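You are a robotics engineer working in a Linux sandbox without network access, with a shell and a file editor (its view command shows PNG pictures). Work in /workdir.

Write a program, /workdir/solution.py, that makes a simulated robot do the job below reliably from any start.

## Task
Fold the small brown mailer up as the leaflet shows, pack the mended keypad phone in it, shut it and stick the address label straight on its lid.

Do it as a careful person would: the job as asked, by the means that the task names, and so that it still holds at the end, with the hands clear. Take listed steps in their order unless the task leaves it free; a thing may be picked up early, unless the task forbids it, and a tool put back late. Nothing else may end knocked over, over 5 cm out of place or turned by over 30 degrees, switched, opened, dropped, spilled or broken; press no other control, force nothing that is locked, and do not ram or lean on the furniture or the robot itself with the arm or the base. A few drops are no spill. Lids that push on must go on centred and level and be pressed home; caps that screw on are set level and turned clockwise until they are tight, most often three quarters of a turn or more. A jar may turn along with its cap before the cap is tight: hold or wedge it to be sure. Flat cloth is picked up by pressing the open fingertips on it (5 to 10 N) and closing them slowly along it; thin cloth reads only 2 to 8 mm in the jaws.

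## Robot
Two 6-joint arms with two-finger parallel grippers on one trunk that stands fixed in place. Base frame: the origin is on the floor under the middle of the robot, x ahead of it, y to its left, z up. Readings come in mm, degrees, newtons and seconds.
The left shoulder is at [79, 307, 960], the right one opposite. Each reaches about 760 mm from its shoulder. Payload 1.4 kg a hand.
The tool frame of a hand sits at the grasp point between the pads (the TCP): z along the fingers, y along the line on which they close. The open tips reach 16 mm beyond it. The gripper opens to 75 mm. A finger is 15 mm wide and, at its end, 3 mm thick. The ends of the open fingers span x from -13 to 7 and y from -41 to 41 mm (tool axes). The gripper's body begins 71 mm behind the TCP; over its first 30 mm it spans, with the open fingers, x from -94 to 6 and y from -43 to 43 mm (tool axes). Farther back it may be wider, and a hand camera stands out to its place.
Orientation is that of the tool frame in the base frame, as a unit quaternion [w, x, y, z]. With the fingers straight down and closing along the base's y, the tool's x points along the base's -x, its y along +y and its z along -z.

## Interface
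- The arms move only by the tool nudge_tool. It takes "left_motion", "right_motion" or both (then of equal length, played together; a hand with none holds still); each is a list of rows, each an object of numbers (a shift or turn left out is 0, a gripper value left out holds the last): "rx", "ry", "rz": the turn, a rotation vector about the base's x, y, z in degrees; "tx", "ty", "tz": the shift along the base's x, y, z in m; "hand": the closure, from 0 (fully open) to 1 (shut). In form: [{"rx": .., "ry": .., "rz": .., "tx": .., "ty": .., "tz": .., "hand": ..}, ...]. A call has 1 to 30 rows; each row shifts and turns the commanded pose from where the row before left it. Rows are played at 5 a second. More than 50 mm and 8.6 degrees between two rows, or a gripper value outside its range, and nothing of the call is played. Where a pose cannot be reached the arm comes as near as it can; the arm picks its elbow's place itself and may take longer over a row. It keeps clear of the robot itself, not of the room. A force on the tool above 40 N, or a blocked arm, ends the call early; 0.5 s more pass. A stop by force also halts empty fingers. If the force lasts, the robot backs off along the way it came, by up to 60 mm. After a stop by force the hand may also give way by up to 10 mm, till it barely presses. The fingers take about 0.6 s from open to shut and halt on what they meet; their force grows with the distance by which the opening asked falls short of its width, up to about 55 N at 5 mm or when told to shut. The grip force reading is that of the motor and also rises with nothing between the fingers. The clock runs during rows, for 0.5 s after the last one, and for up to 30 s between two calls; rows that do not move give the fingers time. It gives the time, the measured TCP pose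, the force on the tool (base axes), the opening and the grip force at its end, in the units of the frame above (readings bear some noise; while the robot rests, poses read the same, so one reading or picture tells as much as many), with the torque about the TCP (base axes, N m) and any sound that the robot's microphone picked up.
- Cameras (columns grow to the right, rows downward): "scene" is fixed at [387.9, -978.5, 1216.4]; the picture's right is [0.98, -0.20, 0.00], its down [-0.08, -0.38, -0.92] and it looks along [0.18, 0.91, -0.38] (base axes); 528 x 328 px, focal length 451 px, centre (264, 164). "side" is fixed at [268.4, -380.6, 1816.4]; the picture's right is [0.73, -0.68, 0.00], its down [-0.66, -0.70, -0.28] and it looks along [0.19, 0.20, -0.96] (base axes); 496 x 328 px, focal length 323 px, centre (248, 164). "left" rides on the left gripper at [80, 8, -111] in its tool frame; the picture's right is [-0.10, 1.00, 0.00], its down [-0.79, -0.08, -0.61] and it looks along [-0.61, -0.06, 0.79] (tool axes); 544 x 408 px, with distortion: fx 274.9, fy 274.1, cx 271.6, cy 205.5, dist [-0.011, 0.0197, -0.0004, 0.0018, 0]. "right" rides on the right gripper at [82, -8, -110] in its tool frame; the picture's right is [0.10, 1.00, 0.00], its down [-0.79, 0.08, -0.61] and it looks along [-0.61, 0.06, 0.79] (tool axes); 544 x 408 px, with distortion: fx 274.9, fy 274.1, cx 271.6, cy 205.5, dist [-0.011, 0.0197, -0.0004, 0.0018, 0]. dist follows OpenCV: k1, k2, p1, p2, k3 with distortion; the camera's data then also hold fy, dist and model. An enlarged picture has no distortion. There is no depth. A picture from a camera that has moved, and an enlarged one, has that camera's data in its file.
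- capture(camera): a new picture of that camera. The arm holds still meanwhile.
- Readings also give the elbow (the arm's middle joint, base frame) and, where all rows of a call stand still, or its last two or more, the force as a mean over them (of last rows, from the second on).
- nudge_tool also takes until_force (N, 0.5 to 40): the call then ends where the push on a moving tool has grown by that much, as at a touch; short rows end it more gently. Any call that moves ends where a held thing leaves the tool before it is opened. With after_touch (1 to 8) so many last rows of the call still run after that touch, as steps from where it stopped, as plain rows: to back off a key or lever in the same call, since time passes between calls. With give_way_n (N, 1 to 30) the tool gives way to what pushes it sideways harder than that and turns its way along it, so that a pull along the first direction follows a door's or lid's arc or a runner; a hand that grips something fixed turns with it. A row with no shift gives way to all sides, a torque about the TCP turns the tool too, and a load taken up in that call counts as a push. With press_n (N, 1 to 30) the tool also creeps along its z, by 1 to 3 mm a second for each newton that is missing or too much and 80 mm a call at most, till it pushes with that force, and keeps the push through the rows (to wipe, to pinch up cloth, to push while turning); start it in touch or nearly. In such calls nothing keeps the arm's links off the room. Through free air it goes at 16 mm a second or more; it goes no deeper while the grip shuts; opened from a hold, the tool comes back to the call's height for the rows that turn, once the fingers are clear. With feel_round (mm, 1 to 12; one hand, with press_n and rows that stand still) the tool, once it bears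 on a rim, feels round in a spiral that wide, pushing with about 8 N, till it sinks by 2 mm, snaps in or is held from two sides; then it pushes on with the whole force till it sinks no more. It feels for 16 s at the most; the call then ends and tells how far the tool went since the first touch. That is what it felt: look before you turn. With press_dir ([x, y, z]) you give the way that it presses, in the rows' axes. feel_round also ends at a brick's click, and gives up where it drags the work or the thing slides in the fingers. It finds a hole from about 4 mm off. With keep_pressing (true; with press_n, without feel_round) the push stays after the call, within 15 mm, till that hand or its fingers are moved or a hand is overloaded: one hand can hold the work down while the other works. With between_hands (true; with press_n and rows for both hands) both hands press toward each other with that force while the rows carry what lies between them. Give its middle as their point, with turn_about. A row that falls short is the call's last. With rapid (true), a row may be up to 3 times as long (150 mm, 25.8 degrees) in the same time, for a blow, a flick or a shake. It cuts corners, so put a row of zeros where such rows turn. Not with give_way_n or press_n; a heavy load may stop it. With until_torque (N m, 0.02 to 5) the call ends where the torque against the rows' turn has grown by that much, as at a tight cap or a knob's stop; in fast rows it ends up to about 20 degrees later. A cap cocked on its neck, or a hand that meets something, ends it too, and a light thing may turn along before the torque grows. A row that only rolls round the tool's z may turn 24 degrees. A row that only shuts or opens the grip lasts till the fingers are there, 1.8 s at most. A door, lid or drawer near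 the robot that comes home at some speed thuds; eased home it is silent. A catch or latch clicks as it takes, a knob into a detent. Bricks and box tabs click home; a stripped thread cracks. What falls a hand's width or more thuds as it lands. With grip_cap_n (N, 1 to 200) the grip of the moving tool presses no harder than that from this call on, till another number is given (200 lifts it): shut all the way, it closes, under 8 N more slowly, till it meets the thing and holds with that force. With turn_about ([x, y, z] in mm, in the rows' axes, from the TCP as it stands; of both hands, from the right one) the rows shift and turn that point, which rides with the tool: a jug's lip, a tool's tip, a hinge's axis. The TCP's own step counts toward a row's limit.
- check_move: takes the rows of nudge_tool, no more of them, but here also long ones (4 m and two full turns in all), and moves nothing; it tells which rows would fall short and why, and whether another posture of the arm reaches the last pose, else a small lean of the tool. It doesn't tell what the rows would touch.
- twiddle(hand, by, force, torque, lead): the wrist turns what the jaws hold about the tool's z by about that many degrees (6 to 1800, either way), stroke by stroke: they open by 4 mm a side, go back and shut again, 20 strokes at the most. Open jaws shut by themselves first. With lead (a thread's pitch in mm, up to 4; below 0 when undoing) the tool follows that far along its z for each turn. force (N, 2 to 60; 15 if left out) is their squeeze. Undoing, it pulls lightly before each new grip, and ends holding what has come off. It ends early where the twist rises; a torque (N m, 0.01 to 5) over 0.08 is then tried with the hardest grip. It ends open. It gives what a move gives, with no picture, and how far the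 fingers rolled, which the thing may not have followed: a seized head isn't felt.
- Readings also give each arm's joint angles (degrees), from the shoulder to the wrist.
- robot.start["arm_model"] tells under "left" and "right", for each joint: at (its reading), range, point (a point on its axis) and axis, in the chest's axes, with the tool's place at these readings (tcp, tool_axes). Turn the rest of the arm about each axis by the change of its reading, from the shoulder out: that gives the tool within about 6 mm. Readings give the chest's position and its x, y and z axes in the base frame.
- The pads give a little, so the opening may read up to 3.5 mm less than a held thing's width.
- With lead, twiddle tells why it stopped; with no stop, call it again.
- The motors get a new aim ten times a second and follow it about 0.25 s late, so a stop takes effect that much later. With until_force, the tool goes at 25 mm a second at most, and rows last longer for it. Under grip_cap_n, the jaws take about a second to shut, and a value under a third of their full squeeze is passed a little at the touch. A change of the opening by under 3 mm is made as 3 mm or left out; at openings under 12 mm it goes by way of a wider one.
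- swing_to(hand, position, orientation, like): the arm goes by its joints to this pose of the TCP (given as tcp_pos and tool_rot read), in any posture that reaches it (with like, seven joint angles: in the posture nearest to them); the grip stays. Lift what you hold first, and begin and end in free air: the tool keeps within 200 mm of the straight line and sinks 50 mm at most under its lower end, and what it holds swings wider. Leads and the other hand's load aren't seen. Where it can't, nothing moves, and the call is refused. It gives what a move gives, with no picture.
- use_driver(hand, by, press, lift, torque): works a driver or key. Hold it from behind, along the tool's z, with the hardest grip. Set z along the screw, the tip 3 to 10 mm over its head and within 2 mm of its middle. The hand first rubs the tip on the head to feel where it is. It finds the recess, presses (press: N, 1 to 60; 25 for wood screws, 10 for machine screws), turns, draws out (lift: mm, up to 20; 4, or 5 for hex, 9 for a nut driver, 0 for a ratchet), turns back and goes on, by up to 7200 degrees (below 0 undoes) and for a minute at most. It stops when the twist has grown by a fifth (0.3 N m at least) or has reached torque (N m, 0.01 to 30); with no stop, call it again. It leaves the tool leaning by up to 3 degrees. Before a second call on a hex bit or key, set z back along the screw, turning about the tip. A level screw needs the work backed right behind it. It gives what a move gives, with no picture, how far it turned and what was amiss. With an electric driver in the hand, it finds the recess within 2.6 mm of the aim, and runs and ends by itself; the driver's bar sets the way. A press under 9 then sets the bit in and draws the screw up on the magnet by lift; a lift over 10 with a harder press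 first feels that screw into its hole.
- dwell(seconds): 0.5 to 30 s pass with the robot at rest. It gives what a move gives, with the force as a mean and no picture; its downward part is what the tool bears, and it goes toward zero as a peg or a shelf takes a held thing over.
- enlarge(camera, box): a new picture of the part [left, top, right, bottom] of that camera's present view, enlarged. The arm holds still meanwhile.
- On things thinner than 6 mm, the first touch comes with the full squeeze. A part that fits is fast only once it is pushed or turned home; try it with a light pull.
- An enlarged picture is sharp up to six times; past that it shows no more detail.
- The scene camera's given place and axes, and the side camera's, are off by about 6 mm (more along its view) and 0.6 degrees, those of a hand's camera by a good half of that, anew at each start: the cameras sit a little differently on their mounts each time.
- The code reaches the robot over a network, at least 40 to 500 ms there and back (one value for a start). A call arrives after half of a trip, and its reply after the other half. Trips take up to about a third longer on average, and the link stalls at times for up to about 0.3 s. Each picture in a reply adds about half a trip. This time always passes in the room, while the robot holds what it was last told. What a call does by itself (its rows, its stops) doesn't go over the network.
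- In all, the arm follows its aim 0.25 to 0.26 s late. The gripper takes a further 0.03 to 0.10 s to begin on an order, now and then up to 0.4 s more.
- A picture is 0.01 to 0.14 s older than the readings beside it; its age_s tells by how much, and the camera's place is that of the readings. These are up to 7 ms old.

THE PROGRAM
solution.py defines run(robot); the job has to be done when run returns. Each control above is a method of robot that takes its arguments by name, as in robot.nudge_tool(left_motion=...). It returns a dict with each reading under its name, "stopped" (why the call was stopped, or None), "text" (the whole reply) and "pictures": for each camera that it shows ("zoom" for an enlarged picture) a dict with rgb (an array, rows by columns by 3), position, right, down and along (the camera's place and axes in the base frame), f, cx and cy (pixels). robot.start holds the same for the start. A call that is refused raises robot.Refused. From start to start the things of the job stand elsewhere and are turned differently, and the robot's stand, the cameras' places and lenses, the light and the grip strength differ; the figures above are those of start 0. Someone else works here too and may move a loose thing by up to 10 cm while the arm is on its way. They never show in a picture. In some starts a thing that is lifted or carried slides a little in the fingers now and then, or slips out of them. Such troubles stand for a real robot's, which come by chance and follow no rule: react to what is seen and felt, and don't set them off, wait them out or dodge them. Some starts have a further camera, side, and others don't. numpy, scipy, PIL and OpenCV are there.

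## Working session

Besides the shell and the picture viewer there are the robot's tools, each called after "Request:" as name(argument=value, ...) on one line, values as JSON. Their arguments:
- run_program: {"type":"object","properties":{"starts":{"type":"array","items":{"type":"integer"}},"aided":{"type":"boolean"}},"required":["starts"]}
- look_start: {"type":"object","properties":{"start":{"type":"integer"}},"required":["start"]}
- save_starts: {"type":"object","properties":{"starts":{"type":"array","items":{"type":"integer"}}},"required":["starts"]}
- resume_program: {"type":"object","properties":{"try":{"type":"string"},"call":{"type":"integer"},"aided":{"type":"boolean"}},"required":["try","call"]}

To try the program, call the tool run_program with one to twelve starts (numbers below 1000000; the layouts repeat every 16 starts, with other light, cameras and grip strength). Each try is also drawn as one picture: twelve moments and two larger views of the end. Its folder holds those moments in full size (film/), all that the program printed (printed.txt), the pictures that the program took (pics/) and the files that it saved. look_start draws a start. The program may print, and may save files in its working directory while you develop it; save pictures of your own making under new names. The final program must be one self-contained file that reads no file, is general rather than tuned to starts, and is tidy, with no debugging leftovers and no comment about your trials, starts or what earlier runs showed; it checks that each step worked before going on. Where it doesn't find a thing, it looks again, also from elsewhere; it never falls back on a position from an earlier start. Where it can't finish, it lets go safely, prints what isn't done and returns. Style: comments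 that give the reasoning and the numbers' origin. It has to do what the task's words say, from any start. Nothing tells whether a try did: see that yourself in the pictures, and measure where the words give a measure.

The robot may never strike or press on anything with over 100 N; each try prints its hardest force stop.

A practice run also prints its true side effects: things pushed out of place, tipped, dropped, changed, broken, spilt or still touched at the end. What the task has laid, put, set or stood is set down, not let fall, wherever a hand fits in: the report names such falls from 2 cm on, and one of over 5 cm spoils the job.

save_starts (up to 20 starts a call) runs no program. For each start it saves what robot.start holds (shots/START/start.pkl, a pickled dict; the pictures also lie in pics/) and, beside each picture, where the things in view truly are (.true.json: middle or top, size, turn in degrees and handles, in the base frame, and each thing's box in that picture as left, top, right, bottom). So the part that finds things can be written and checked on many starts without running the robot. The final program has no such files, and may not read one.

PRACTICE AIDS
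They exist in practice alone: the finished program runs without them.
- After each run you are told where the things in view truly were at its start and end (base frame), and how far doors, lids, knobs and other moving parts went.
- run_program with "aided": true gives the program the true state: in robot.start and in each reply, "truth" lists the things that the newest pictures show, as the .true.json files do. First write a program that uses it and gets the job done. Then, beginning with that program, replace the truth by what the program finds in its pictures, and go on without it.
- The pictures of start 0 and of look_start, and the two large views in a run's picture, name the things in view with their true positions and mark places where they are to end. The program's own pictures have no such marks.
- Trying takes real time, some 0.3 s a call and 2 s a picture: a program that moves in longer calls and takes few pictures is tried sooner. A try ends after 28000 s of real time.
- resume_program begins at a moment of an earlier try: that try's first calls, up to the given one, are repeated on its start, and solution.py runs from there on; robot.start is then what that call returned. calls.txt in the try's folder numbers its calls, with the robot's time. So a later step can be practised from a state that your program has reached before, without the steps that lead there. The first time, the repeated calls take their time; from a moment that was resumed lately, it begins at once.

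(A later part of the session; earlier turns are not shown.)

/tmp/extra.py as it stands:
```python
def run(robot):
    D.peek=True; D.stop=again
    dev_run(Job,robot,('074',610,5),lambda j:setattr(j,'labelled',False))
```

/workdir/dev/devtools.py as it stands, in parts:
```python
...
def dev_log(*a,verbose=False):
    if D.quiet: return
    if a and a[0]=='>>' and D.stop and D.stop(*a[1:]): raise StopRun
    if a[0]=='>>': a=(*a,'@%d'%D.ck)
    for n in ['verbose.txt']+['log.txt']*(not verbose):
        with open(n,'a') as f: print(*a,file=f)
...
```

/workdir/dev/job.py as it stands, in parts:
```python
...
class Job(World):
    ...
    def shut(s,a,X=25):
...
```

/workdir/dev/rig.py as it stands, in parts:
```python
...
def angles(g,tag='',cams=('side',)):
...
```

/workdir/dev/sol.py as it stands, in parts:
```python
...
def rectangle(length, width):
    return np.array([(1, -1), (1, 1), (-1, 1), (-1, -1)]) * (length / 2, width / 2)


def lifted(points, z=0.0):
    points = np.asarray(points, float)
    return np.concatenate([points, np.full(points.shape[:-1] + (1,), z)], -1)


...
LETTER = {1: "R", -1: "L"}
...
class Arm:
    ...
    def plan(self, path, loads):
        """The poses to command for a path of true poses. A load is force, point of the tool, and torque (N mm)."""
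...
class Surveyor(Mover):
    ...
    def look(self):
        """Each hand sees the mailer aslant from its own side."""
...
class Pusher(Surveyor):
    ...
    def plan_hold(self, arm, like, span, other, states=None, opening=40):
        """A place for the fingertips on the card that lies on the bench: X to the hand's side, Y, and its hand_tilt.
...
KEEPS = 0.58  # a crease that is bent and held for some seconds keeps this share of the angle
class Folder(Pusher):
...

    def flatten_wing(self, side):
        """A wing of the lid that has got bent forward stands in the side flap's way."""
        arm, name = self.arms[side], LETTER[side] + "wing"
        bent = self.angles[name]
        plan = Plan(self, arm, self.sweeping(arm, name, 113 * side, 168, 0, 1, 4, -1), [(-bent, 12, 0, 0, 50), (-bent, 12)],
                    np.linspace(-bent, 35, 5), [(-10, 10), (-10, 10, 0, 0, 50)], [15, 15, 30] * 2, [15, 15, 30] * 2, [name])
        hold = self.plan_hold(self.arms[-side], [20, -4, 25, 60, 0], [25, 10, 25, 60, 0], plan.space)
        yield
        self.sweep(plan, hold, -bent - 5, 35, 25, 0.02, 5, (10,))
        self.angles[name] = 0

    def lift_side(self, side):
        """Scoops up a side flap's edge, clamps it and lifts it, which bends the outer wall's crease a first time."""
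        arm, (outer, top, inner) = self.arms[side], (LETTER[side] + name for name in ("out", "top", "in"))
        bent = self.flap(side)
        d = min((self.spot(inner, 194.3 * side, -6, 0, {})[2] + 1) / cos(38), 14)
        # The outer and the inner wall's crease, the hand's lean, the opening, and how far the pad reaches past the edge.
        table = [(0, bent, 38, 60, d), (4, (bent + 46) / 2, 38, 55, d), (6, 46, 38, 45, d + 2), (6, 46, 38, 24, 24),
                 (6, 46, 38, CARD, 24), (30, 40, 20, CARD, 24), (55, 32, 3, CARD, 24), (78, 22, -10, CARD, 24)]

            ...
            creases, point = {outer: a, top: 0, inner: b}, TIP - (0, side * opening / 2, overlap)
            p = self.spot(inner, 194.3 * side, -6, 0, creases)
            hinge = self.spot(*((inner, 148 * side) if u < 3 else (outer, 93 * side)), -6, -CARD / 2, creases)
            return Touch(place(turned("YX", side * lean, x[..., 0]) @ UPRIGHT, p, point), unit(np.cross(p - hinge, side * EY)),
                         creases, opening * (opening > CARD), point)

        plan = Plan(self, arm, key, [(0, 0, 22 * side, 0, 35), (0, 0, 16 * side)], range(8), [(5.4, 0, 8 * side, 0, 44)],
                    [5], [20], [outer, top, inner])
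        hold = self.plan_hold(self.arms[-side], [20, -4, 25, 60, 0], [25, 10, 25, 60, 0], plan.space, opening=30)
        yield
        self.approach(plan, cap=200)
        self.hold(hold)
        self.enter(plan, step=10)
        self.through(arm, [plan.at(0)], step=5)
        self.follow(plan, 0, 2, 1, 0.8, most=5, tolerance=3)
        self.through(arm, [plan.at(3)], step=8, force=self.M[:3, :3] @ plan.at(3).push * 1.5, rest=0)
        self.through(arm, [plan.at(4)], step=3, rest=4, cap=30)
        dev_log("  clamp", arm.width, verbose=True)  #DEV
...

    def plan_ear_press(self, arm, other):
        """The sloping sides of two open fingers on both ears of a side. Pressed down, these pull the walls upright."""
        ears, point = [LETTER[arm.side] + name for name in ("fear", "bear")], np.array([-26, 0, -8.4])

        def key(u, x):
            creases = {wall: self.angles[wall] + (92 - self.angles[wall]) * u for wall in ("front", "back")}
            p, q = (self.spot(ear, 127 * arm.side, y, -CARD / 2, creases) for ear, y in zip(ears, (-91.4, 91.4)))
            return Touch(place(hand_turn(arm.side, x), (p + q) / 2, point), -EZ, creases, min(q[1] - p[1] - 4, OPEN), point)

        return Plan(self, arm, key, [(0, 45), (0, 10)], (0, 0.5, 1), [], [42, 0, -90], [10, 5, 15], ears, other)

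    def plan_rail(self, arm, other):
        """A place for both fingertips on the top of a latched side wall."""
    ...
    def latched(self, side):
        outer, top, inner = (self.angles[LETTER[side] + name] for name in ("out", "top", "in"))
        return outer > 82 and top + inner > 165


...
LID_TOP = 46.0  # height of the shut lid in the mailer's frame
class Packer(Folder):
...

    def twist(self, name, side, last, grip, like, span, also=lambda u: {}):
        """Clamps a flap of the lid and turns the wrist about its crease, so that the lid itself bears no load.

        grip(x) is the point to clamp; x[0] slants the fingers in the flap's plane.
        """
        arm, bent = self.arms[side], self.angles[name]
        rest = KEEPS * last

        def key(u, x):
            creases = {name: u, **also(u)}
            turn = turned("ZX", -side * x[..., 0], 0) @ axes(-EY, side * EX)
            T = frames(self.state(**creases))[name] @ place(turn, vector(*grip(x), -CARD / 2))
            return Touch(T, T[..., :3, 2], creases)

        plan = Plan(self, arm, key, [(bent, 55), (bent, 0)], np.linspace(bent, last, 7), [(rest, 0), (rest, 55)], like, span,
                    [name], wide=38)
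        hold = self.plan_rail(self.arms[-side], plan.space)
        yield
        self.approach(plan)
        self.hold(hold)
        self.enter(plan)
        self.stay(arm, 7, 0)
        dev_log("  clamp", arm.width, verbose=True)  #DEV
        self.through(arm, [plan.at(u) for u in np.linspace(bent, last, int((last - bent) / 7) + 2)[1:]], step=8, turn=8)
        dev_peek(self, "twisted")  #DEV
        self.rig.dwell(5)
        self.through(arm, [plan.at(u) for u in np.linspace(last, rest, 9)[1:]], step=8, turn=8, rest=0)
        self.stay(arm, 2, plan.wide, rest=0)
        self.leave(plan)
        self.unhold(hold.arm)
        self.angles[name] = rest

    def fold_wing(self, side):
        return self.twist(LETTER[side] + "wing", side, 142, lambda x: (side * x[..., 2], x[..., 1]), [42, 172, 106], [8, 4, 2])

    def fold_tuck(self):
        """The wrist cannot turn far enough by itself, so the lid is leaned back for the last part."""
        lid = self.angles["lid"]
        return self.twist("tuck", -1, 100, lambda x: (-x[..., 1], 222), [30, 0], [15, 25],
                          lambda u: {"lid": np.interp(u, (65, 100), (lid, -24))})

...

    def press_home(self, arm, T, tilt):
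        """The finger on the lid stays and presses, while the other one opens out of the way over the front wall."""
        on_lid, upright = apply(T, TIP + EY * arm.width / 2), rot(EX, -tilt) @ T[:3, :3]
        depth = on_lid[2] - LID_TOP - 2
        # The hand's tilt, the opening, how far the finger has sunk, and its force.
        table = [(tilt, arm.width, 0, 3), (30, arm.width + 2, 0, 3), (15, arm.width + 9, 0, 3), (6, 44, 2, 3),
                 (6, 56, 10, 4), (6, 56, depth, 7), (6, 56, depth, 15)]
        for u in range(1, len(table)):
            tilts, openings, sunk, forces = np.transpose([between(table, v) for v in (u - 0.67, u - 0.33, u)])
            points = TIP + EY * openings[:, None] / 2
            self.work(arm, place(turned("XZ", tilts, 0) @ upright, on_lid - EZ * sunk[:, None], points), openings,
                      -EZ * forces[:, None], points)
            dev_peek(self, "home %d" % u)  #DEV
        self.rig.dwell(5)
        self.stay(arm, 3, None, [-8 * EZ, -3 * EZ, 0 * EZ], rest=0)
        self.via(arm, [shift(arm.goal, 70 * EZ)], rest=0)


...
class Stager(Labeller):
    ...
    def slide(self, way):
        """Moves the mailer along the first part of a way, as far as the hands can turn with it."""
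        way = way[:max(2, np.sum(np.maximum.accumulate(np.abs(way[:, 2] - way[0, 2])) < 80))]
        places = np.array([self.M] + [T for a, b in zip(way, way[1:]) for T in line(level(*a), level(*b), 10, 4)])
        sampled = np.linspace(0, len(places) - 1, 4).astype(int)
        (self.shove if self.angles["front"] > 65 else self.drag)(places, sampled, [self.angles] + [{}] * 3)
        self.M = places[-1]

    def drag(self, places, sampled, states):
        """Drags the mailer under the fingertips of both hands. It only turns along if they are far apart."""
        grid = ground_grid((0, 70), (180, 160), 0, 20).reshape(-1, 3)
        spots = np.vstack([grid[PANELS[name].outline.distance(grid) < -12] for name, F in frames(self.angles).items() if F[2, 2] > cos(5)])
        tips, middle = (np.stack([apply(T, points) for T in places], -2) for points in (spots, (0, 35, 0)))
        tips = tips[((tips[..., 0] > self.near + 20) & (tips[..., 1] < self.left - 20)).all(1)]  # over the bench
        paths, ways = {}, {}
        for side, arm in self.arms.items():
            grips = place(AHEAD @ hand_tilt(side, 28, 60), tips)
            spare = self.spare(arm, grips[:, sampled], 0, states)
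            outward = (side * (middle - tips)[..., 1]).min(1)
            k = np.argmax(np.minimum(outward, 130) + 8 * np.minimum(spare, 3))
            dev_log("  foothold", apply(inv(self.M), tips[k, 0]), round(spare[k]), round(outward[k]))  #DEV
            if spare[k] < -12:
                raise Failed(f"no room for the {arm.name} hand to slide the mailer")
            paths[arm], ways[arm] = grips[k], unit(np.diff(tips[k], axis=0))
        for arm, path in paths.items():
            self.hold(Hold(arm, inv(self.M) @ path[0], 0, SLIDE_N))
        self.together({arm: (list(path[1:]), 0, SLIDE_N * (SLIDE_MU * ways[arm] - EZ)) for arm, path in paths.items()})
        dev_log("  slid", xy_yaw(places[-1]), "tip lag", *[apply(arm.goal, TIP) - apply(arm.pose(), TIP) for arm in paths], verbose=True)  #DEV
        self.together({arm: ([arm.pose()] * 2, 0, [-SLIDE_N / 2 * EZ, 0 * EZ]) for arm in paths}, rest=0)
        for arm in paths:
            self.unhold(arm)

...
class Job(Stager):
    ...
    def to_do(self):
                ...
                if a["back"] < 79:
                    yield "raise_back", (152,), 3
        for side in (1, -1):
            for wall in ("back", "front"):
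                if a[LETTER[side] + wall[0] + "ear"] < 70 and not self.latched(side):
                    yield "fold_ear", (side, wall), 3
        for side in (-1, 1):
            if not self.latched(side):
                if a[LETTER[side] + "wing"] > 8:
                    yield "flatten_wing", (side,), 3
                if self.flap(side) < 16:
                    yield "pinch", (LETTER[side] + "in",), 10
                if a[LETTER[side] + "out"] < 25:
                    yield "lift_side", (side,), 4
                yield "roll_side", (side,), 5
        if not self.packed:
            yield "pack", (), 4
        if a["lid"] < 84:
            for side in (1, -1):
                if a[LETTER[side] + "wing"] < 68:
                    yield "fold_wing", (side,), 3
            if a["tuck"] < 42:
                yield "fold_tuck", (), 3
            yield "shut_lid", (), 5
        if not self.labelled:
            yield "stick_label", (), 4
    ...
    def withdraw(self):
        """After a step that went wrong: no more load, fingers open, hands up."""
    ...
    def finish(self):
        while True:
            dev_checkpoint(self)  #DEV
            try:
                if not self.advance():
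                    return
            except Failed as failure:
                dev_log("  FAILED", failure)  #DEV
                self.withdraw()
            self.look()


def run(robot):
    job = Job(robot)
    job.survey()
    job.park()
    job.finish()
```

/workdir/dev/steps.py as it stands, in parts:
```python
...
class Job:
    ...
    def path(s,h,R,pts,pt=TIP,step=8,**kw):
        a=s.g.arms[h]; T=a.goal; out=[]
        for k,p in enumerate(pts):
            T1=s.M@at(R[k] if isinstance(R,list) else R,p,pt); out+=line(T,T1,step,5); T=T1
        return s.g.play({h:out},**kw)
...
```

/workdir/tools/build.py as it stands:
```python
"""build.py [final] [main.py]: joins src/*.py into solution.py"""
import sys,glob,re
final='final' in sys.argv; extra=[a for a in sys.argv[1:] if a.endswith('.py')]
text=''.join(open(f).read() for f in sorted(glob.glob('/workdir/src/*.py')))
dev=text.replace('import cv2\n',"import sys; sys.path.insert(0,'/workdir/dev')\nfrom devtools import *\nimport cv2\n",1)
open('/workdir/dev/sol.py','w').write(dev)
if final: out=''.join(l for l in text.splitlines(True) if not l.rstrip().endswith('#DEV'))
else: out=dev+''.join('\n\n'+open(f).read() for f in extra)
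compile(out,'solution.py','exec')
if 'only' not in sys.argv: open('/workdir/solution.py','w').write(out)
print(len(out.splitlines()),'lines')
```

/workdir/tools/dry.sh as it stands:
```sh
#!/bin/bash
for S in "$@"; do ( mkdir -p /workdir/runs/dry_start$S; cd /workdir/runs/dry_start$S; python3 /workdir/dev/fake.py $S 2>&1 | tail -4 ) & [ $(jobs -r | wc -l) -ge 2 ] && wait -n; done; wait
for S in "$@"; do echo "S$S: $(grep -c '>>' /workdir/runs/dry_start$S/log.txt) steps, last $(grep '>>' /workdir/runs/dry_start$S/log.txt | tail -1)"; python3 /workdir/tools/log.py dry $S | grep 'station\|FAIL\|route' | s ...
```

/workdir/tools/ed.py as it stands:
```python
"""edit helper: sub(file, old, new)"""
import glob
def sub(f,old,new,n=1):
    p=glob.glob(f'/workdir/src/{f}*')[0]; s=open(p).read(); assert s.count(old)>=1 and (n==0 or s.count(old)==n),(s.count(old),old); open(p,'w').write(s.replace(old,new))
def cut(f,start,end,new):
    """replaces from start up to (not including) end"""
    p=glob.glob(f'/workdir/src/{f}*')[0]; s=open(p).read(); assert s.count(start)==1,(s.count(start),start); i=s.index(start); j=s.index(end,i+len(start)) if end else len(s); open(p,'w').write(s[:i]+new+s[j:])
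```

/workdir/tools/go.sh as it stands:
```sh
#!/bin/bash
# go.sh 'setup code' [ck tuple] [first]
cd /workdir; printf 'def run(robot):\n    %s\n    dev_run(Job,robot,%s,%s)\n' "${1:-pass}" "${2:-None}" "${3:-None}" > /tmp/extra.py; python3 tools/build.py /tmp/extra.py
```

View /workdir/view/a.png

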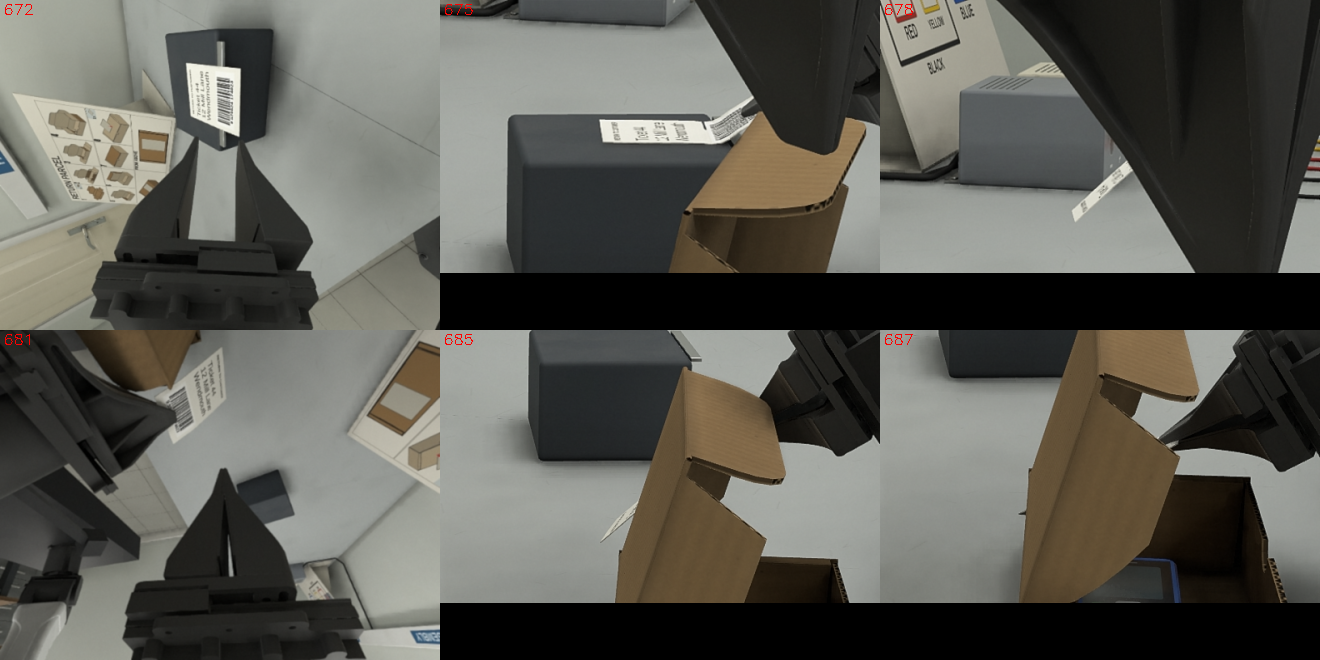

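```bash
cd /workdir && cat > /tmp/e.py <<'EOF'
import sys; sys.path.insert(0,'/workdir/tools')
from ed import *
cut('80','    def flatten_wing','    def lift_side','')
sub('85','def twist(self, name, side, last, grip,','def twist(self, name, side, last, rest, grip,')
sub('85','''        arm, bent = self.arms[side], self.angles[name]
        rest = KEEPS * last
''','''        arm, bent = self.arms[side], self.angles[name]
''')
sub('85','''        hold = self.plan_rail(self.arms[-side], plan.space)
''','''        hold = (self.plan_rail if self.latched(-side) else self.plan_floor)(self.arms[-side], plan.space)
''')
sub('85','int((last - bent) / 7) + 2','int(abs(last - bent) / 7) + 2')
sub('85','np.linspace(last, rest, 9)[1:]','np.linspace(last, rest, int(abs(last - rest) / 8) + 2)[1:]')
cut('85','    def fold_wing','    def fold_tuck','''    def fold_wing(self, side, last=142, rest=82):
        return self.twist(LETTER[side] + "wing", side, last, rest, lambda x: (side * x[..., 2], x[..., 1]), [42, 172, 106], [8, 4, 2])

    def flatten_wing(self, side):
        """A wing that has got bent forward too early stands in the way of the side wall's top."""
        return self.fold_wing(side, -10 - 0.7 * self.angles[LETTER[side] + "wing"], 0)

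''')
sub('85','"tuck", -1, 100, lambda','"tuck", -1, 100, 55, lambda')
sub('80','''        hold = self.plan_hold(self.arms[-side], [20, -4, 25, 60, 0], [25, 10, 25, 60, 0], plan.space, opening=30)
''','''        hold = self.plan_floor(self.arms[-side], plan.space)
''')
sub('80','''    def plan_ear_press(''','''    def plan_floor(self, arm, other):
        """A place for both fingertips between the upright walls."""
        return self.plan_hold(arm, [20, -4, 25, 60, 0], [25, 10, 25, 60, 0], other, opening=30)

    def plan_ear_press(''')
sub('90','"wing"] > 8:','"wing"] > 14:')
sub('88','''(self.shove if self.angles["front"] > 65 else self.drag)''','''(self.shove if self.angles["front"] > 65 and not self.shut() else self.drag)''')
sub('88','''        tips, middle = (np''','''        if self.shut():
            spots = lifted(rectangle(144, 30), LID_TOP)
        tips, middle = (np''')
sub('85','''    def press_home(''','''    def shut(self):
        return self.angles["lid"] + self.angles["back"] > 174

    def press_home(''')
sub('90','if a["lid"] < 84:','if not self.shut():')
sub('90','''            self.look()
''','''            try:
                self.look()
            except Failed as failure:
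                dev_log("  LOOK FAILED", failure)  #DEV
                self.withdraw()
                self.look()
''')
EOF
python3 /tmp/e.py; python3 tools/build.py only; time tools/dry.sh 2 4 6 8
```

```text
2164 lines
S2: 34 steps, last >> stick_label @0
pinch Lin: station [384 17 117] inf -> ((8.75), ([350, 190, -88])) 14; move phone [217 295 90]; (384 17 117.) 
pinch Lin: station [384 17 117] inf -> ((8.75), ([350, 190, -88])) 14; way 4; (358 138 -166.) 
pinch Lin: station [358.2 137.6 -165.5] inf -> ((8.75), ([350, 190, -88])) 14; way 4; (350 190 -88.) 
lift_front:  station [350 190 -88] 18.0 -> ((9.561388300841896), ([390, 190, -64])) 14; move phone [247 -50 -90];  (350 190 -88.) 
lift_front:  station [350 190 -88] 18.0 -> ((9.561388300841896), ([390, 190, -64])) 14; way 22; (390 190 -64.) 
raise_back 122: station [390 190 -64] 10.0 -> (0.0, ([410, 10, -88])) 1; way 46; (410 10 -88.) 
raise_back 152:  station [410 10 -88] inf -> (0.0, ([410, 70, -88])) 2; way 83; (410 70 -88.) 
fold_wing 1:  station [410 70 -88] inf -> (0.0, ([410, 10, -88])) 1; way 113; (410 10 -88.) 
S4: 29 steps, last >> stick_label @0
prop_back: station [448 98 -96] 9.0 -> (0.0, ([410, 10, -88])) 1; way 34; (410 10 -88.) 
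fold_ear 1 back: station [410 10 -88] 7.0 -> (0.0, ([410, 70, -88])) 2; move phone [400 355 0]; (410 10 -88.) 
fold_ear 1 back: station [410 10 -88] 7.0 -> (0.0, ([410, 70, -88])) 2; way 49; (410 70 -88.) 
fold_wing 1:  station [410 70 -88] inf -> (0.0, ([410, 10, -88])) 1; way 60; (410 10 -88.) 
S6: 27 steps, last >> stick_label @0
pinch Lin: station [478 52 -86] 24.0 -> (0.0, ([410, 10, -88])) 1; move phone [541 310 0]; (478 52 -86.) 
pinch Lin: station [478 52 -86] 11.0 -> (0.0, ([410, 10, -88])) 1; way 24; (410 10 -88.) 
S8: 30 steps, last >> stick_label @0
pinch Lin: station [485 104 -99] 14.0 -> (0.0, ([430, 10, -88])) 1; move phone [410 340 30]; (485 104 -99.) 
pinch Lin: station [485 104 -99] 14.0 -> (0.0, ([430, 10, -88])) 1; way 34; (430 10 -88.) 
raise_back 152: route right label -15 hold; (430 10 -88.) back=85
lift_side 1:  station [430 10 -88] inf -> ((0.04885852931553458), ([430, 70, -88])) 2; move phone [410 355 0]; (430 10 -88.) 
lift_side 1:  station [430 10 -88] inf -> ((0.04885852931553458), ([430, 70, -88])) 2; way 40; (430 70 -88.) 
fold_wing 1:  station [430 70 -88] inf -> (0.0, ([430, 10, -88])) 1; way 40; (430 10 -88.) 
real	1m45.605s
user	2m55.361s
sys	0m0.809s
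```

```bash
cd /workdir && tools/go.sh 'D.peek=True; D.stop=again'
```

```text
2169 lines
```

Request:
run_program(starts=[0,2,4,6,8,11], aided=true)

```text
start 0: the program ran to its end; ended at 721 s after 451 calls; force stops 1, the hardest at 40 N; side effects: none; picture: runs/076_start0/film.png
truly, at the start (base frame, mm): small brown mailer middle [400.0, -111.0, 741.0], turned -90.0 degrees; mended keypad phone middle [604.0, 136.0, 748.0], turned -133.0 degrees; small brown mailer inside top [404.0, -111.0, 743.0], turned -90.0 degrees; address label middle [486.0, -431.0, 815.0], turned -94.0 degrees; small brown mailer right inner wall middle [400.0, -283.0, 741.0], turned to 0.0 degrees (shut 90.0, open 0.0); label feeder middle [524.0, -433.0, 777.0], turned -94.0 degrees; small brown mailer right front ear middle [323.0, -224.0, 741.0], turned to -0.0 degrees (shut 90.0, open 0.0); small brown mailer right wall top middle [400.0, -256.0, 741.0], turned to 0.0 degrees (shut 90.0, open 0.0); small brown mailer right outer wall middle [400.0, -228.0, 741.0], turned to 0.0 degrees (shut 90.0, open 0.0); small brown mailer left inner wall middle [400.0, 61.0, 741.0], turned to 0.0 degrees (shut 90.0, open 0.0)
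truly, at the end (base frame, mm): small brown mailer middle [409.0, -116.0, 741.0], turned -80.0 degrees; mended keypad phone middle [604.0, 136.0, 748.0], turned -133.0 degrees; small brown mailer inside top [413.0, -115.0, 743.0], turned -80.0 degrees; address label middle [486.0, -431.0, 815.0], turned -94.0 degrees; small brown mailer right inner wall middle [440.0, -282.0, 753.0], turned to 24.7 degrees (shut 90.0, open 0.0); small brown mailer right front ear middle [396.0, -212.0, 764.0], turned to 83.7 degrees (shut 90.0, open 0.0); small brown mailer right lid wing middle [483.0, -203.0, 843.0], turned to 6.0 degrees (shut 90.0, open 0.0); small brown mailer right wall top middle [435.0, -258.0, 742.0], turned to 0.8 degrees (shut 90.0, open 0.0); small brown mailer right outer wall middle [431.0, -231.0, 742.0], turned to 1.0 degrees (shut 90.0, open 0.0); label feeder middle [524.0, -433.0, 777.0], turned -94.0 degrees; small brown mailer right back ear middle [459.0, -205.0, 765.0], turned to 72.1 degrees (shut 90.0, open 0.0); small brown mailer front wall middle [357.0, -125.0, 765.0], turned to 90.7 degrees (shut 90.0, open 0.0); small brown mailer tuck flap middle [469.0, -105.0, 915.0], turned to 0.0 degrees (shut 90.0, open 0.0); small brown mailer left lid wing middle [448.0, -8.0, 843.0], turned to 1.3 degrees (shut 90.0, open 0.0); small brown mailer lid middle [466.0, -105.0, 842.0], turned to -0.2 degrees (shut 90.0, open 0.0); small brown mailer left wall top middle [393.0, -27.0, 790.0], turned to 78.7 degrees (shut 90.0, open 0.0)
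truly, parts that move: small brown mailer right inner wall turns from 90 (shut) to 0 (open) degrees: 0 at the start, -0.1 to 51.2 on the way, 24.7 at the end; small brown mailer right front ear turns from 90 (shut) to 0 (open) degrees: -0 at the start, -0.2 to 168.4 on the way, 83.7 at the end; small brown mailer right wall top turns from 90 (shut) to 0 (open) degrees: 0 at the start, 0 to 13.5 on the way, 0.8 at the end; small brown mailer right outer wall turns from 90 (shut) to 0 (open) degrees: 0 at the start, -0.1 to 2 on the way, 1 at the end; small brown mailer left inner wall turns from 90 (shut) to 0 (open) degrees: 0 at the start, -0.1 to 112.9 on the way, 100.3 at the end; small brown mailer front wall turns from 90 (shut) to 0 (open) degrees: 0 at the start, 0 to 134.2 on the way, 90.7 at the end; small brown mailer right back ear turns from 90 (shut) to 0 (open) degrees: 0 at the start, -24.9 to 130.5 on the way, 72.1 at the end; small brown mailer left wall top turns from 90 (shut) to 0 (open) degrees: 0 at the start, 0 to 80.1 on the way, 78.7 at the end

start 2: the program ran to its end; ended at 202 s after 102 calls; force stops 0; side effects: none; picture: runs/076_start2/film.png
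truly, at the start (base frame, mm): small brown mailer middle [384.0, 17.0, 741.0], turned 117.0 degrees; mended keypad phone middle [402.0, 243.0, 748.0], turned -157.0 degrees; small brown mailer inside top [380.0, 15.0, 743.0], turned 117.0 degrees; address label middle [354.0, -321.0, 815.0], turned -101.0 degrees; small brown mailer right wall top middle [319.0, 147.0, 741.0], turned to 0.0 degrees (shut 90.0, open 0.0); small brown mailer right front ear middle [402.0, 153.0, 741.0], turned to -0.0 degrees (shut 90.0, open 0.0); small brown mailer right inner wall middle [307.0, 171.0, 741.0], turned to 0.0 degrees (shut 90.0, open 0.0); small brown mailer right outer wall middle [331.0, 122.0, 741.0], turned to 0.0 degrees (shut 90.0, open 0.0); small brown mailer right back ear middle [264.0, 84.0, 741.0], turned to 0.0 degrees (shut 90.0, open 0.0); small brown mailer front wall middle [453.0, 52.0, 741.0], turned to 0.0 degrees (shut 90.0, open 0.0); small brown mailer lid middle [246.0, -52.0, 741.0], turned to -0.0 degrees (shut 90.0, open 0.0); small brown mailer left lid wing middle [289.0, -141.0, 741.0], turned to 0.0 degrees (shut 90.0, open 0.0); small brown mailer tuck flap middle [181.0, -85.0, 741.0], turned to -0.0 degrees (shut 90.0, open 0.0); small brown mailer back wall middle [314.0, -18.0, 741.0], turned to -0.0 degrees (shut 90.0, open 0.0); small brown mailer left back ear middle [366.0, -118.0, 741.0], turned to 0.0 degrees (shut 90.0, open 0.0); small brown mailer right lid wing middle [200.0, 36.0, 741.0], turned to 0.0 degrees (shut 90.0, open 0.0)
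truly, at the end (base frame, mm): small brown mailer middle [440.0, 236.0, 742.0], turned -151.0 degrees; mended keypad phone middle [207.0, 272.0, 748.0], turned -92.0 degrees; small brown mailer inside top [441.0, 232.0, 743.0], turned -151.0 degrees; address label middle [354.0, -321.0, 815.0], turned -101.0 degrees; label feeder middle [391.0, -328.0, 777.0], turned -101.0 degrees; small brown mailer front wall middle [402.0, 304.0, 742.0], turned to -0.1 degrees (shut 90.0, open 0.0); small brown mailer right front ear middle [303.0, 248.0, 742.0], turned to 0.0 degrees (shut 90.0, open 0.0); small brown mailer left front ear middle [502.0, 358.0, 742.0], turned to 0.1 degrees (shut 90.0, open 0.0); small brown mailer right outer wall middle [337.0, 179.0, 742.0], turned to 0.0 degrees (shut 90.0, open 0.0); small brown mailer right wall top middle [313.0, 166.0, 742.0], turned to 0.0 degrees (shut 90.0, open 0.0); small brown mailer left outer wall middle [542.0, 293.0, 742.0], turned to -0.0 degrees (shut 90.0, open 0.0); small brown mailer right lid wing middle [428.0, 51.0, 742.0], turned to 0.1 degrees (shut 90.0, open 0.0); small brown mailer right inner wall middle [289.0, 153.0, 742.0], turned to 0.0 degrees (shut 90.0, open 0.0); small brown mailer left wall top middle [566.0, 306.0, 742.0], turned to 0.0 degrees (shut 90.0, open 0.0); small brown mailer left inner wall middle [590.0, 319.0, 742.0], turned to 0.0 degrees (shut 90.0, open 0.0); small brown mailer back wall middle [477.0, 167.0, 742.0], turned to 0.0 degrees (shut 90.0, open 0.0)
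truly, parts that move: small brown mailer right wall top turns from 90 (shut) to 0 (open) degrees: 0 at the start, 0 to 0 on the way, 0 at the end; small brown mailer right front ear turns from 90 (shut) to 0 (open) degrees: -0 at the start, -0 to -0 on the way, 0 at the end; small brown mailer right inner wall turns from 90 (shut) to 0 (open) degrees: 0 at the start, 0 to 0 on the way, 0 at the end; small brown mailer right outer wall turns from 90 (shut) to 0 (open) degrees: 0 at the start, 0 to 0.1 on the way, 0 at the end; small brown mailer right back ear turns from 90 (shut) to 0 (open) degrees: 0 at the start, 0 to 0.1 on the way, 0.1 at the end; small brown mailer front wall turns from 90 (shut) to 0 (open) degrees: 0 at the start, -0.1 to 0 on the way, -0.1 at the end; small brown mailer lid turns from 90 (shut) to 0 (open) degrees: -0 at the start, -0 to -0 on the way, 0 at the end; small brown mailer left lid wing turns from 90 (shut) to 0 (open) degrees: 0 at the start, 0 to 0.1 on the way, 0.1 at the end

start 4: the program ran to its end; ended at 1185 s after 683 calls; force stops 0; side effects: none; picture: runs/076_start4/film.png
truly, at the start (base frame, mm): small brown mailer middle [448.0, 98.0, 741.0], turned -96.0 degrees; mended keypad phone middle [606.0, 297.0, 748.0], turned 140.0 degrees; small brown mailer inside top [452.0, 98.0, 743.0], turned -96.0 degrees; address label middle [496.0, -251.0, 815.0], turned -121.0 degrees; label feeder middle [529.0, -270.0, 777.0], turned -121.0 degrees; small brown mailer left inner wall middle [465.0, 269.0, 741.0], turned to 0.0 degrees (shut 90.0, open 0.0); small brown mailer left front ear middle [383.0, 219.0, 741.0], turned to -0.0 degrees (shut 90.0, open 0.0); small brown mailer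 left wall top middle [462.0, 243.0, 741.0], turned to 0.0 degrees (shut 90.0, open 0.0); small brown mailer left outer wall middle [460.0, 215.0, 741.0], turned to 0.0 degrees (shut 90.0, open 0.0)
truly, at the end (base frame, mm): small brown mailer middle [404.0, 5.0, 741.0], turned -85.0 degrees; mended keypad phone middle [408.0, 28.0, 751.0], turned 104.0 degrees; small brown mailer inside top [408.0, 5.0, 743.0], turned -85.0 degrees; address label middle [411.0, -10.0, 808.0], turned -85.0 degrees; label feeder middle [529.0, -270.0, 777.0], turned -121.0 degrees; small brown mailer left wall top middle [397.0, 95.0, 790.0], turned to 79.6 degrees (shut 90.0, open 0.0); small brown mailer left lid wing middle [394.0, 87.0, 791.0], turned to 87.9 degrees (shut 90.0, open 0.0); small brown mailer left front ear middle [366.0, 92.0, 765.0], turned to 89.5 degrees (shut 90.0, open 0.0); small brown mailer right wall top middle [411.0, -85.0, 789.0], turned to 93.5 degrees (shut 90.0, open 0.0); small brown mailer left outer wall middle [396.0, 98.0, 766.0], turned to 89.5 degrees (shut 90.0, open 0.0); small brown mailer right lid wing middle [407.0, -78.0, 791.0], turned to 87.8 degrees (shut 90.0, open 0.0); small brown mailer right front ear middle [380.0, -87.0, 765.0], turned to 89.4 degrees (shut 90.0, open 0.0); small brown mailer left inner wall middle [397.0, 91.0, 767.0], turned to 99.4 degrees (shut 90.0, open 0.0); small brown mailer right outer wall middle [412.0, -88.0, 766.0], turned to 89.4 degrees (shut 90.0, open 0.0); small brown mailer left back ear middle [427.0, 97.0, 764.0], turned to 89.5 degrees (shut 90.0, open 0.0); small brown mailer right inner wall middle [411.0, -81.0, 766.0], turned to 85.6 degrees (shut 90.0, open 0.0)
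truly, parts that move: small brown mailer left inner wall turns from 90 (shut) to 0 (open) degrees: 0 at the start, 0 to 110.9 on the way, 99.4 at the end; small brown mailer left front ear turns from 90 (shut) to 0 (open) degrees: -0 at the start, -10.7 to 144.7 on the way, 89.5 at the end; small brown mailer left wall top turns from 90 (shut) to 0 (open) degrees: 0 at the start, 0 to 84.3 on the way, 79.6 at the end; small brown mailer left outer wall turns from 90 (shut) to 0 (open) degrees: 0 at the start, -0.1 to 91.9 on the way, 89.5 at the end; small brown mailer front wall turns from 90 (shut) to 0 (open) degrees: 0 at the start, 0 to 139.7 on the way, 89.2 at the end; small brown mailer right inner wall turns from 90 (shut) to 0 (open) degrees: 0 at the start, 0 to 131.4 on the way, 85.6 at the end; small brown mailer right front ear turns from 90 (shut) to 0 (open) degrees: -0 at the start, -10.7 to 138.1 on the way, 89.4 at the end; small brown mailer right wall top turns from 90 (shut) to 0 (open) degrees: 0 at the start, -2.9 to 95.4 on the way, 93.5 at the end

start 6: the program ran to its end; ended at 1137 s after 667 calls; force stops 0; side effects: post box lid is still touched; post box flap is still touched; picture: runs/076_start6/film.png
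truly, at the start (base frame, mm): small brown mailer middle [478.0, 52.0, 741.0], turned -86.0 degrees; mended keypad phone middle [536.0, 269.0, 748.0], turned -13.0 degrees; small brown mailer inside top [482.0, 52.0, 743.0], turned -86.0 degrees; address label middle [614.0, -246.0, 815.0], turned -69.0 degrees; small brown mailer left inner wall middle [468.0, 223.0, 741.0], turned to 0.0 degrees (shut 90.0, open 0.0); small brown mailer left front ear middle [395.0, 160.0, 741.0], turned to -0.0 degrees (shut 90.0, open 0.0); small brown mailer left wall top middle [470.0, 197.0, 741.0], turned to 0.0 degrees (shut 90.0, open 0.0); small brown mailer left outer wall middle [471.0, 169.0, 741.0], turned to -0.0 degrees (shut 90.0, open 0.0)
truly, at the end (base frame, mm): small brown mailer middle [349.0, 241.0, 835.0], turned -20.0 degrees; mended keypad phone middle [335.0, 278.0, 823.0], turned -20.0 degrees; small brown mailer inside top [350.0, 245.0, 835.0], turned -20.0 degrees; address label middle [614.0, -246.0, 815.0], turned -69.0 degrees; small brown mailer tuck flap middle [330.0, 319.0, 961.0], turned to 72.1 degrees (shut 90.0, open 0.0); small brown mailer lid middle [352.0, 322.0, 903.0], turned to 16.6 degrees (shut 90.0, open 0.0); small brown mailer left lid wing middle [271.0, 334.0, 879.0], turned to 83.2 degrees (shut 90.0, open 0.0); small brown mailer right lid wing middle [420.0, 280.0, 935.0], turned to 83.2 degrees (shut 90.0, open 0.0); small brown mailer back wall middle [369.0, 297.0, 834.0], turned to 89.7 degrees (shut 90.0, open 0.0); small brown mailer left wall top middle [262.0, 294.0, 847.0], turned to 79.6 degrees (shut 90.0, open 0.0); small brown mailer front wall middle [322.0, 209.0, 877.0], turned to 89.6 degrees (shut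 90.0, open 0.0); small brown mailer left inner wall middle [268.0, 282.0, 828.0], turned to 99.4 degrees (shut 90.0, open 0.0); small brown mailer right inner wall middle [422.0, 227.0, 885.0], turned to 100.0 degrees (shut 90.0, open 0.0); small brown mailer left outer wall middle [262.0, 283.0, 825.0], turned to 89.5 degrees (shut 90.0, open 0.0); small brown mailer left back ear middle [279.0, 306.0, 812.0], turned to 89.5 degrees (shut 90.0, open 0.0); small brown mailer right outer wall middle [428.0, 224.0, 886.0], turned to 89.5 degrees (shut 90.0, open 0.0)
truly, parts that move: small brown mailer left inner wall turns from 90 (shut) to 0 (open) degrees: 0 at the start, 0 to 126.3 on the way, 99.4 at the end; small brown mailer left front ear turns from 90 (shut) to 0 (open) degrees: -0 at the start, -7.9 to 172 on the way, 89.5 at the end; small brown mailer left wall top turns from 90 (shut) to 0 (open) degrees: 0 at the start, 0 to 81.6 on the way, 79.6 at the end; small brown mailer left outer wall turns from 90 (shut) to 0 (open) degrees: -0 at the start, -0.1 to 91.9 on the way, 89.5 at the end; small brown mailer right front ear turns from 90 (shut) to 0 (open) degrees: -0 at the start, -7.9 to 144.4 on the way, 89.5 at the end; small brown mailer front wall turns from 90 (shut) to 0 (open) degrees: 0 at the start, 0 to 138.3 on the way, 89.6 at the end; small brown mailer right inner wall turns from 90 (shut) to 0 (open) degrees: 0 at the start, 0 to 124.9 on the way, 100 at the end; small brown mailer right wall top turns from 90 (shut) to 0 (open) degrees: 0 at the start, -0.1 to 81 on the way, 79 at the end

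start 8: the program ran to its end; ended at 658 s after 395 calls; force stops 1, the hardest at 44 N; side effects: none; picture: runs/076_start8/film.png
truly, at the start (base frame, mm): small brown mailer middle [485.0, 104.0, 741.0], turned -99.0 degrees; mended keypad phone middle [435.0, 325.0, 748.0], turned -157.0 degrees; small brown mailer inside top [489.0, 103.0, 743.0], turned -99.0 degrees; address label middle [470.0, -283.0, 815.0], turned -109.0 degrees; small brown mailer left front ear middle [427.0, 228.0, 741.0], turned to -0.0 degrees (shut 90.0, open 0.0); small brown mailer front wall middle [408.0, 116.0, 741.0], turned to 0.0 degrees (shut 90.0, open 0.0); label feeder middle [506.0, -295.0, 777.0], turned -109.0 degrees; small brown mailer left outer wall middle [503.0, 220.0, 741.0], turned to 0.0 degrees (shut 90.0, open 0.0); small brown mailer left wall top middle [507.0, 247.0, 741.0], turned to 0.0 degrees (shut 90.0, open 0.0); small brown mailer left inner wall middle [511.0, 274.0, 741.0], turned to 0.0 degrees (shut 90.0, open 0.0); small brown mailer right front ear middle [392.0, 4.0, 741.0], turned to -0.0 degrees (shut 90.0, open 0.0); small brown mailer left back ear middle [578.0, 204.0, 741.0], turned to 0.0 degrees (shut 90.0, open 0.0); small brown mailer back wall middle [562.0, 92.0, 741.0], turned to -0.0 degrees (shut 90.0, open 0.0); small brown mailer right outer wall middle [467.0, -12.0, 741.0], turned to 0.0 degrees (shut 90.0, open 0.0); small brown mailer right wall top middle [463.0, -39.0, 741.0], turned to 0.0 degrees (shut 90.0, open 0.0); small brown mailer right inner wall middle [459.0, -66.0, 741.0], turned to 0.0 degrees (shut 90.0, open 0.0)
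truly, at the end (base frame, mm): small brown mailer middle [434.0, 1.0, 741.0], turned -73.0 degrees; mended keypad phone middle [399.0, 317.0, 748.0], turned -121.0 degrees; small brown mailer inside top [438.0, 2.0, 743.0], turned -73.0 degrees; address label middle [470.0, -283.0, 815.0], turned -109.0 degrees; small brown mailer left inner wall middle [385.0, 163.0, 751.0], turned to 23.1 degrees (shut 90.0, open 0.0); label feeder middle [506.0, -295.0, 777.0], turned -109.0 degrees; small brown mailer left lid wing middle [496.0, 123.0, 835.0], turned to 1.4 degrees (shut 90.0, open 0.0); small brown mailer left wall top middle [392.0, 139.0, 742.0], turned to -0.1 degrees (shut 90.0, open 0.0); small brown mailer right front ear middle [420.0, -121.0, 765.0], turned to 18.4 degrees (shut 90.0, open 0.0); small brown mailer left front ear middle [345.0, 92.0, 764.0], turned to -5.3 degrees (shut 90.0, open 0.0); small brown mailer left back ear middle [462.0, 127.0, 762.0], turned to -0.6 degrees (shut 90.0, open 0.0); small brown mailer left outer wall middle [400.0, 113.0, 742.0], turned to 0.2 degrees (shut 90.0, open 0.0); small brown mailer right inner wall middle [484.0, -162.0, 751.0], turned to 21.8 degrees (shut 90.0, open 0.0); small brown mailer right wall top middle [477.0, -138.0, 742.0], turned to 1.0 degrees (shut 90.0, open 0.0); small brown mailer right outer wall middle [469.0, -112.0, 742.0], turned to 0.0 degrees (shut 90.0, open 0.0); small brown mailer right back ear middle [502.0, -77.0, 772.0], turned to 79.7 degrees (shut 90.0, open 0.0)
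truly, parts that move: small brown mailer left front ear turns from 90 (shut) to 0 (open) degrees: -0 at the start, -17.1 to 0.1 on the way, -5.3 at the end; small brown mailer front wall turns from 90 (shut) to 0 (open) degrees: 0 at the start, 0 to 142.2 on the way, 84.3 at the end; small brown mailer left outer wall turns from 90 (shut) to 0 (open) degrees: 0 at the start, -0.1 to 0.5 on the way, 0.2 at the end; small brown mailer left wall top turns from 90 (shut) to 0 (open) degrees: 0 at the start, -0.1 to 13.4 on the way, -0.1 at the end; small brown mailer left inner wall turns from 90 (shut) to 0 (open) degrees: 0 at the start, -0.1 to 48.1 on the way, 23.1 at the end; small brown mailer right front ear turns from 90 (shut) to 0 (open) degrees: -0 at the start, -17.1 to 37.6 on the way, 18.4 at the end; small brown mailer left back ear turns from 90 (shut) to 0 (open) degrees: 0 at the start, -10.3 to 11.3 on the way, -0.6 at the end; small brown mailer back wall turns from 90 (shut) to 0 (open) degrees: -0 at the start, -0 to 141 on the way, 66.1 at the end

start 11: the program ran to its end; ended at 963 s after 502 calls; force stops 0; side effects: post box on the floor; picture: runs/076_start11/film.png
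truly, at the start (base frame, mm): small brown mailer middle [429.0, 67.0, 741.0], turned -172.0 degrees; mended keypad phone middle [463.0, 317.0, 748.0], turned 137.0 degrees; small brown mailer inside top [430.0, 63.0, 743.0], turned -172.0 degrees; address label middle [558.0, -243.0, 815.0], turned -70.0 degrees; small brown mailer tuck flap middle [460.0, -159.0, 741.0], turned to 0.0 degrees (shut 90.0, open 0.0); small brown mailer right lid wing middle [352.0, -101.0, 741.0], turned to 0.0 degrees (shut 90.0, open 0.0); label feeder middle [594.0, -230.0, 777.0], turned -70.0 degrees
truly, at the end (base frame, mm): small brown mailer middle [229.0, 90.0, 45.0], turned -76.0 degrees; mended keypad phone middle [455.0, 328.0, 748.0], turned -149.0 degrees; small brown mailer inside top [233.0, 90.0, 43.0], turned -76.0 degrees; address label middle [558.0, -243.0, 815.0], turned -70.0 degrees; label feeder middle [594.0, -230.0, 777.0], turned -70.0 degrees
truly, parts that move: small brown mailer tuck flap turns from 90 (shut) to 0 (open) degrees: 0 at the start, 0 to 1.5 on the way, 1.5 at the end; small brown mailer right lid wing turns from 90 (shut) to 0 (open) degrees: 0 at the start, -59.3 to 0.6 on the way, -59.3 at the end; small brown mailer right front ear turns from 90 (shut) to 0 (open) degrees: -0 at the start, -13.7 to 145.5 on the way, 72 at the end; small brown mailer front wall turns from 90 (shut) to 0 (open) degrees: 0 at the start, -0.1 to 141.1 on the way, 84 at the end; small brown mailer right outer wall turns from 90 (shut) to 0 (open) degrees: -0 at the start, -0.1 to 13.2 on the way, 4.3 at the end; small brown mailer right wall top turns from 90 (shut) to 0 (open) degrees: -0 at the start, -0.1 to 11.6 on the way, -0.1 at the end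; small brown mailer right inner wall turns from 90 (shut) to 0 (open) degrees: -0 at the start, -0.1 to 48.7 on the way, 23.8 at the end; small brown mailer right back ear turns from 90 (shut) to 0 (open) degrees: 0 at the start, -8.2 to 143.3 on the way, 71.5 at the end
```

```bash
cd /workdir && for s in 0 2; do echo "== $s"; python3 tools/log.py 076 $s; done
```

```text
== 0
 bench 286.0 244.0 [754.2 -146.8 -82 ] phone [612.2 133 46.9] label [487.7 -429.4 -94.9];
@45 pinch Lin: (407 -110 -90.) Lin=8
@59 pinch Lin: (407 -115 -90.) Lin=12
@73 pinch Lin: (406 -113 -90.) Lin=22
@87 pinch Rin: (406 -113 -90.) Rin=8
@101 pinch Rin: (406 -113 -90.) Rin=16
@115 pinch Rin: (405 -112 -90.) Rin=25
@129 pinch front: (407 -112 -90.) front=14
@143 pinch front: !limit at 40 N; FAILED stopped in row 3 (right hand): the force on the tool passed its limit at 40 N (the readings are from af; (407 -112 -90.) 
@155 pinch front: (411 -111 -90.) front=27
@169 lift_front: (413 -112 -89.) front=41
@188 prop_back: (419 -119 -87.) back=42 front=31
@211 raise_back 122: (414 -122 -88.) back=71
@232 raise_front: (422 -121 -87.) front=79
@256 raise_back 152: (412 -119 -83.) Lbear=-10 Rbear=-10 back=87
@280 fold_ear 1 back: (420 -117 -80.) Rbear=77 Rwing=6
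@299 fold_ear 1 front: (422 -114 -77.) Rfear=86 front=72
@320 fold_ear -1 back: (422 -114 -78.) Lbear=82
@339 fold_ear -1 front: (421 -115 -78.) Lfear=84 front=76
@358 lift_side -1: (421 -114 -78.) Lout=40
@384 roll_side -1: !left the tool; !click; (416 -118 -80.) Lbear=89 Lfear=90 Lin=100 Lout=90 Ltop=79 Rbear=72 front=91
@423 lift_side 1: plan right feeder -20; station [416.1 -118.1 -80.4] inf -> (0.0, ([410, 10, -88])) 1; move phone [321 205 60]; plan carry_phone left reach -10; FAILED no room for the left hand (reach); (416 -118 -80.) 
@430 lift_side 1: plan right feeder -20; station [416.1 -118.1 -80.4] inf -> (0.0, ([410, 10, -88])) 1; move phone [321 205 60]; plan carry_phone left reach -10; FAILED no room for the left hand (reach); (416 -118 -80.) 
@439 lift_side 1: plan right feeder -20; station [416.1 -118.1 -80.4] inf -> (0.0, ([410, 10, -88])) 1; move phone [321 205 60]; plan carry_phone left reach -10; FAILED no room for the left hand (reach); (416 -118 -80.) 
@446 lift_side 1: plan right feeder -20; station [416.1 -118.1 -80.4] inf -> (0.0, ([410, 10, -88])) 1; move phone [321 205 60]; plan carry_phone left reach -10; FAILED no room for the left hand (reach); (416 -118 -80.)  END #451 t721 wall687 cpu38;
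== 2
 bench 150.0 348.0 [606.6 4.8 -104 ] phone [406.6 242 22.5] label [348.4 -321.1 -102.4];
@45 pinch Lin: station [384 15.3 116.1] inf -> ((6.25), ([370, 190, -76])) 14; move phone [215 280 90]; plan carry_phone left trunk -9; !meet the robot's body; (384 15 116.) 
@62 pinch Lin: station [384 15.3 116.1] inf -> ((6.25), ([370, 190, -76])) 14; way 10; (390 128 173.) 
@77 pinch Lin: station [389.6 128.2 173.1] inf -> ((6.25), ([370, 190, -76])) 14; way 15; (443 233 -152.) 
@92 pinch Lin: station [443.2 233.4 -151.9] inf -> ((6.25), ([370, 190, -76])) 14; move phone [290 -50 0]; plan carry_phone left trunk -21; FAILED no room for the left hand (trunk); !left hand out of reach, approached as far as the arm can: row 6 (row 6; (443 233 -152.)  END #102 t202 wall152 cpu7;
```

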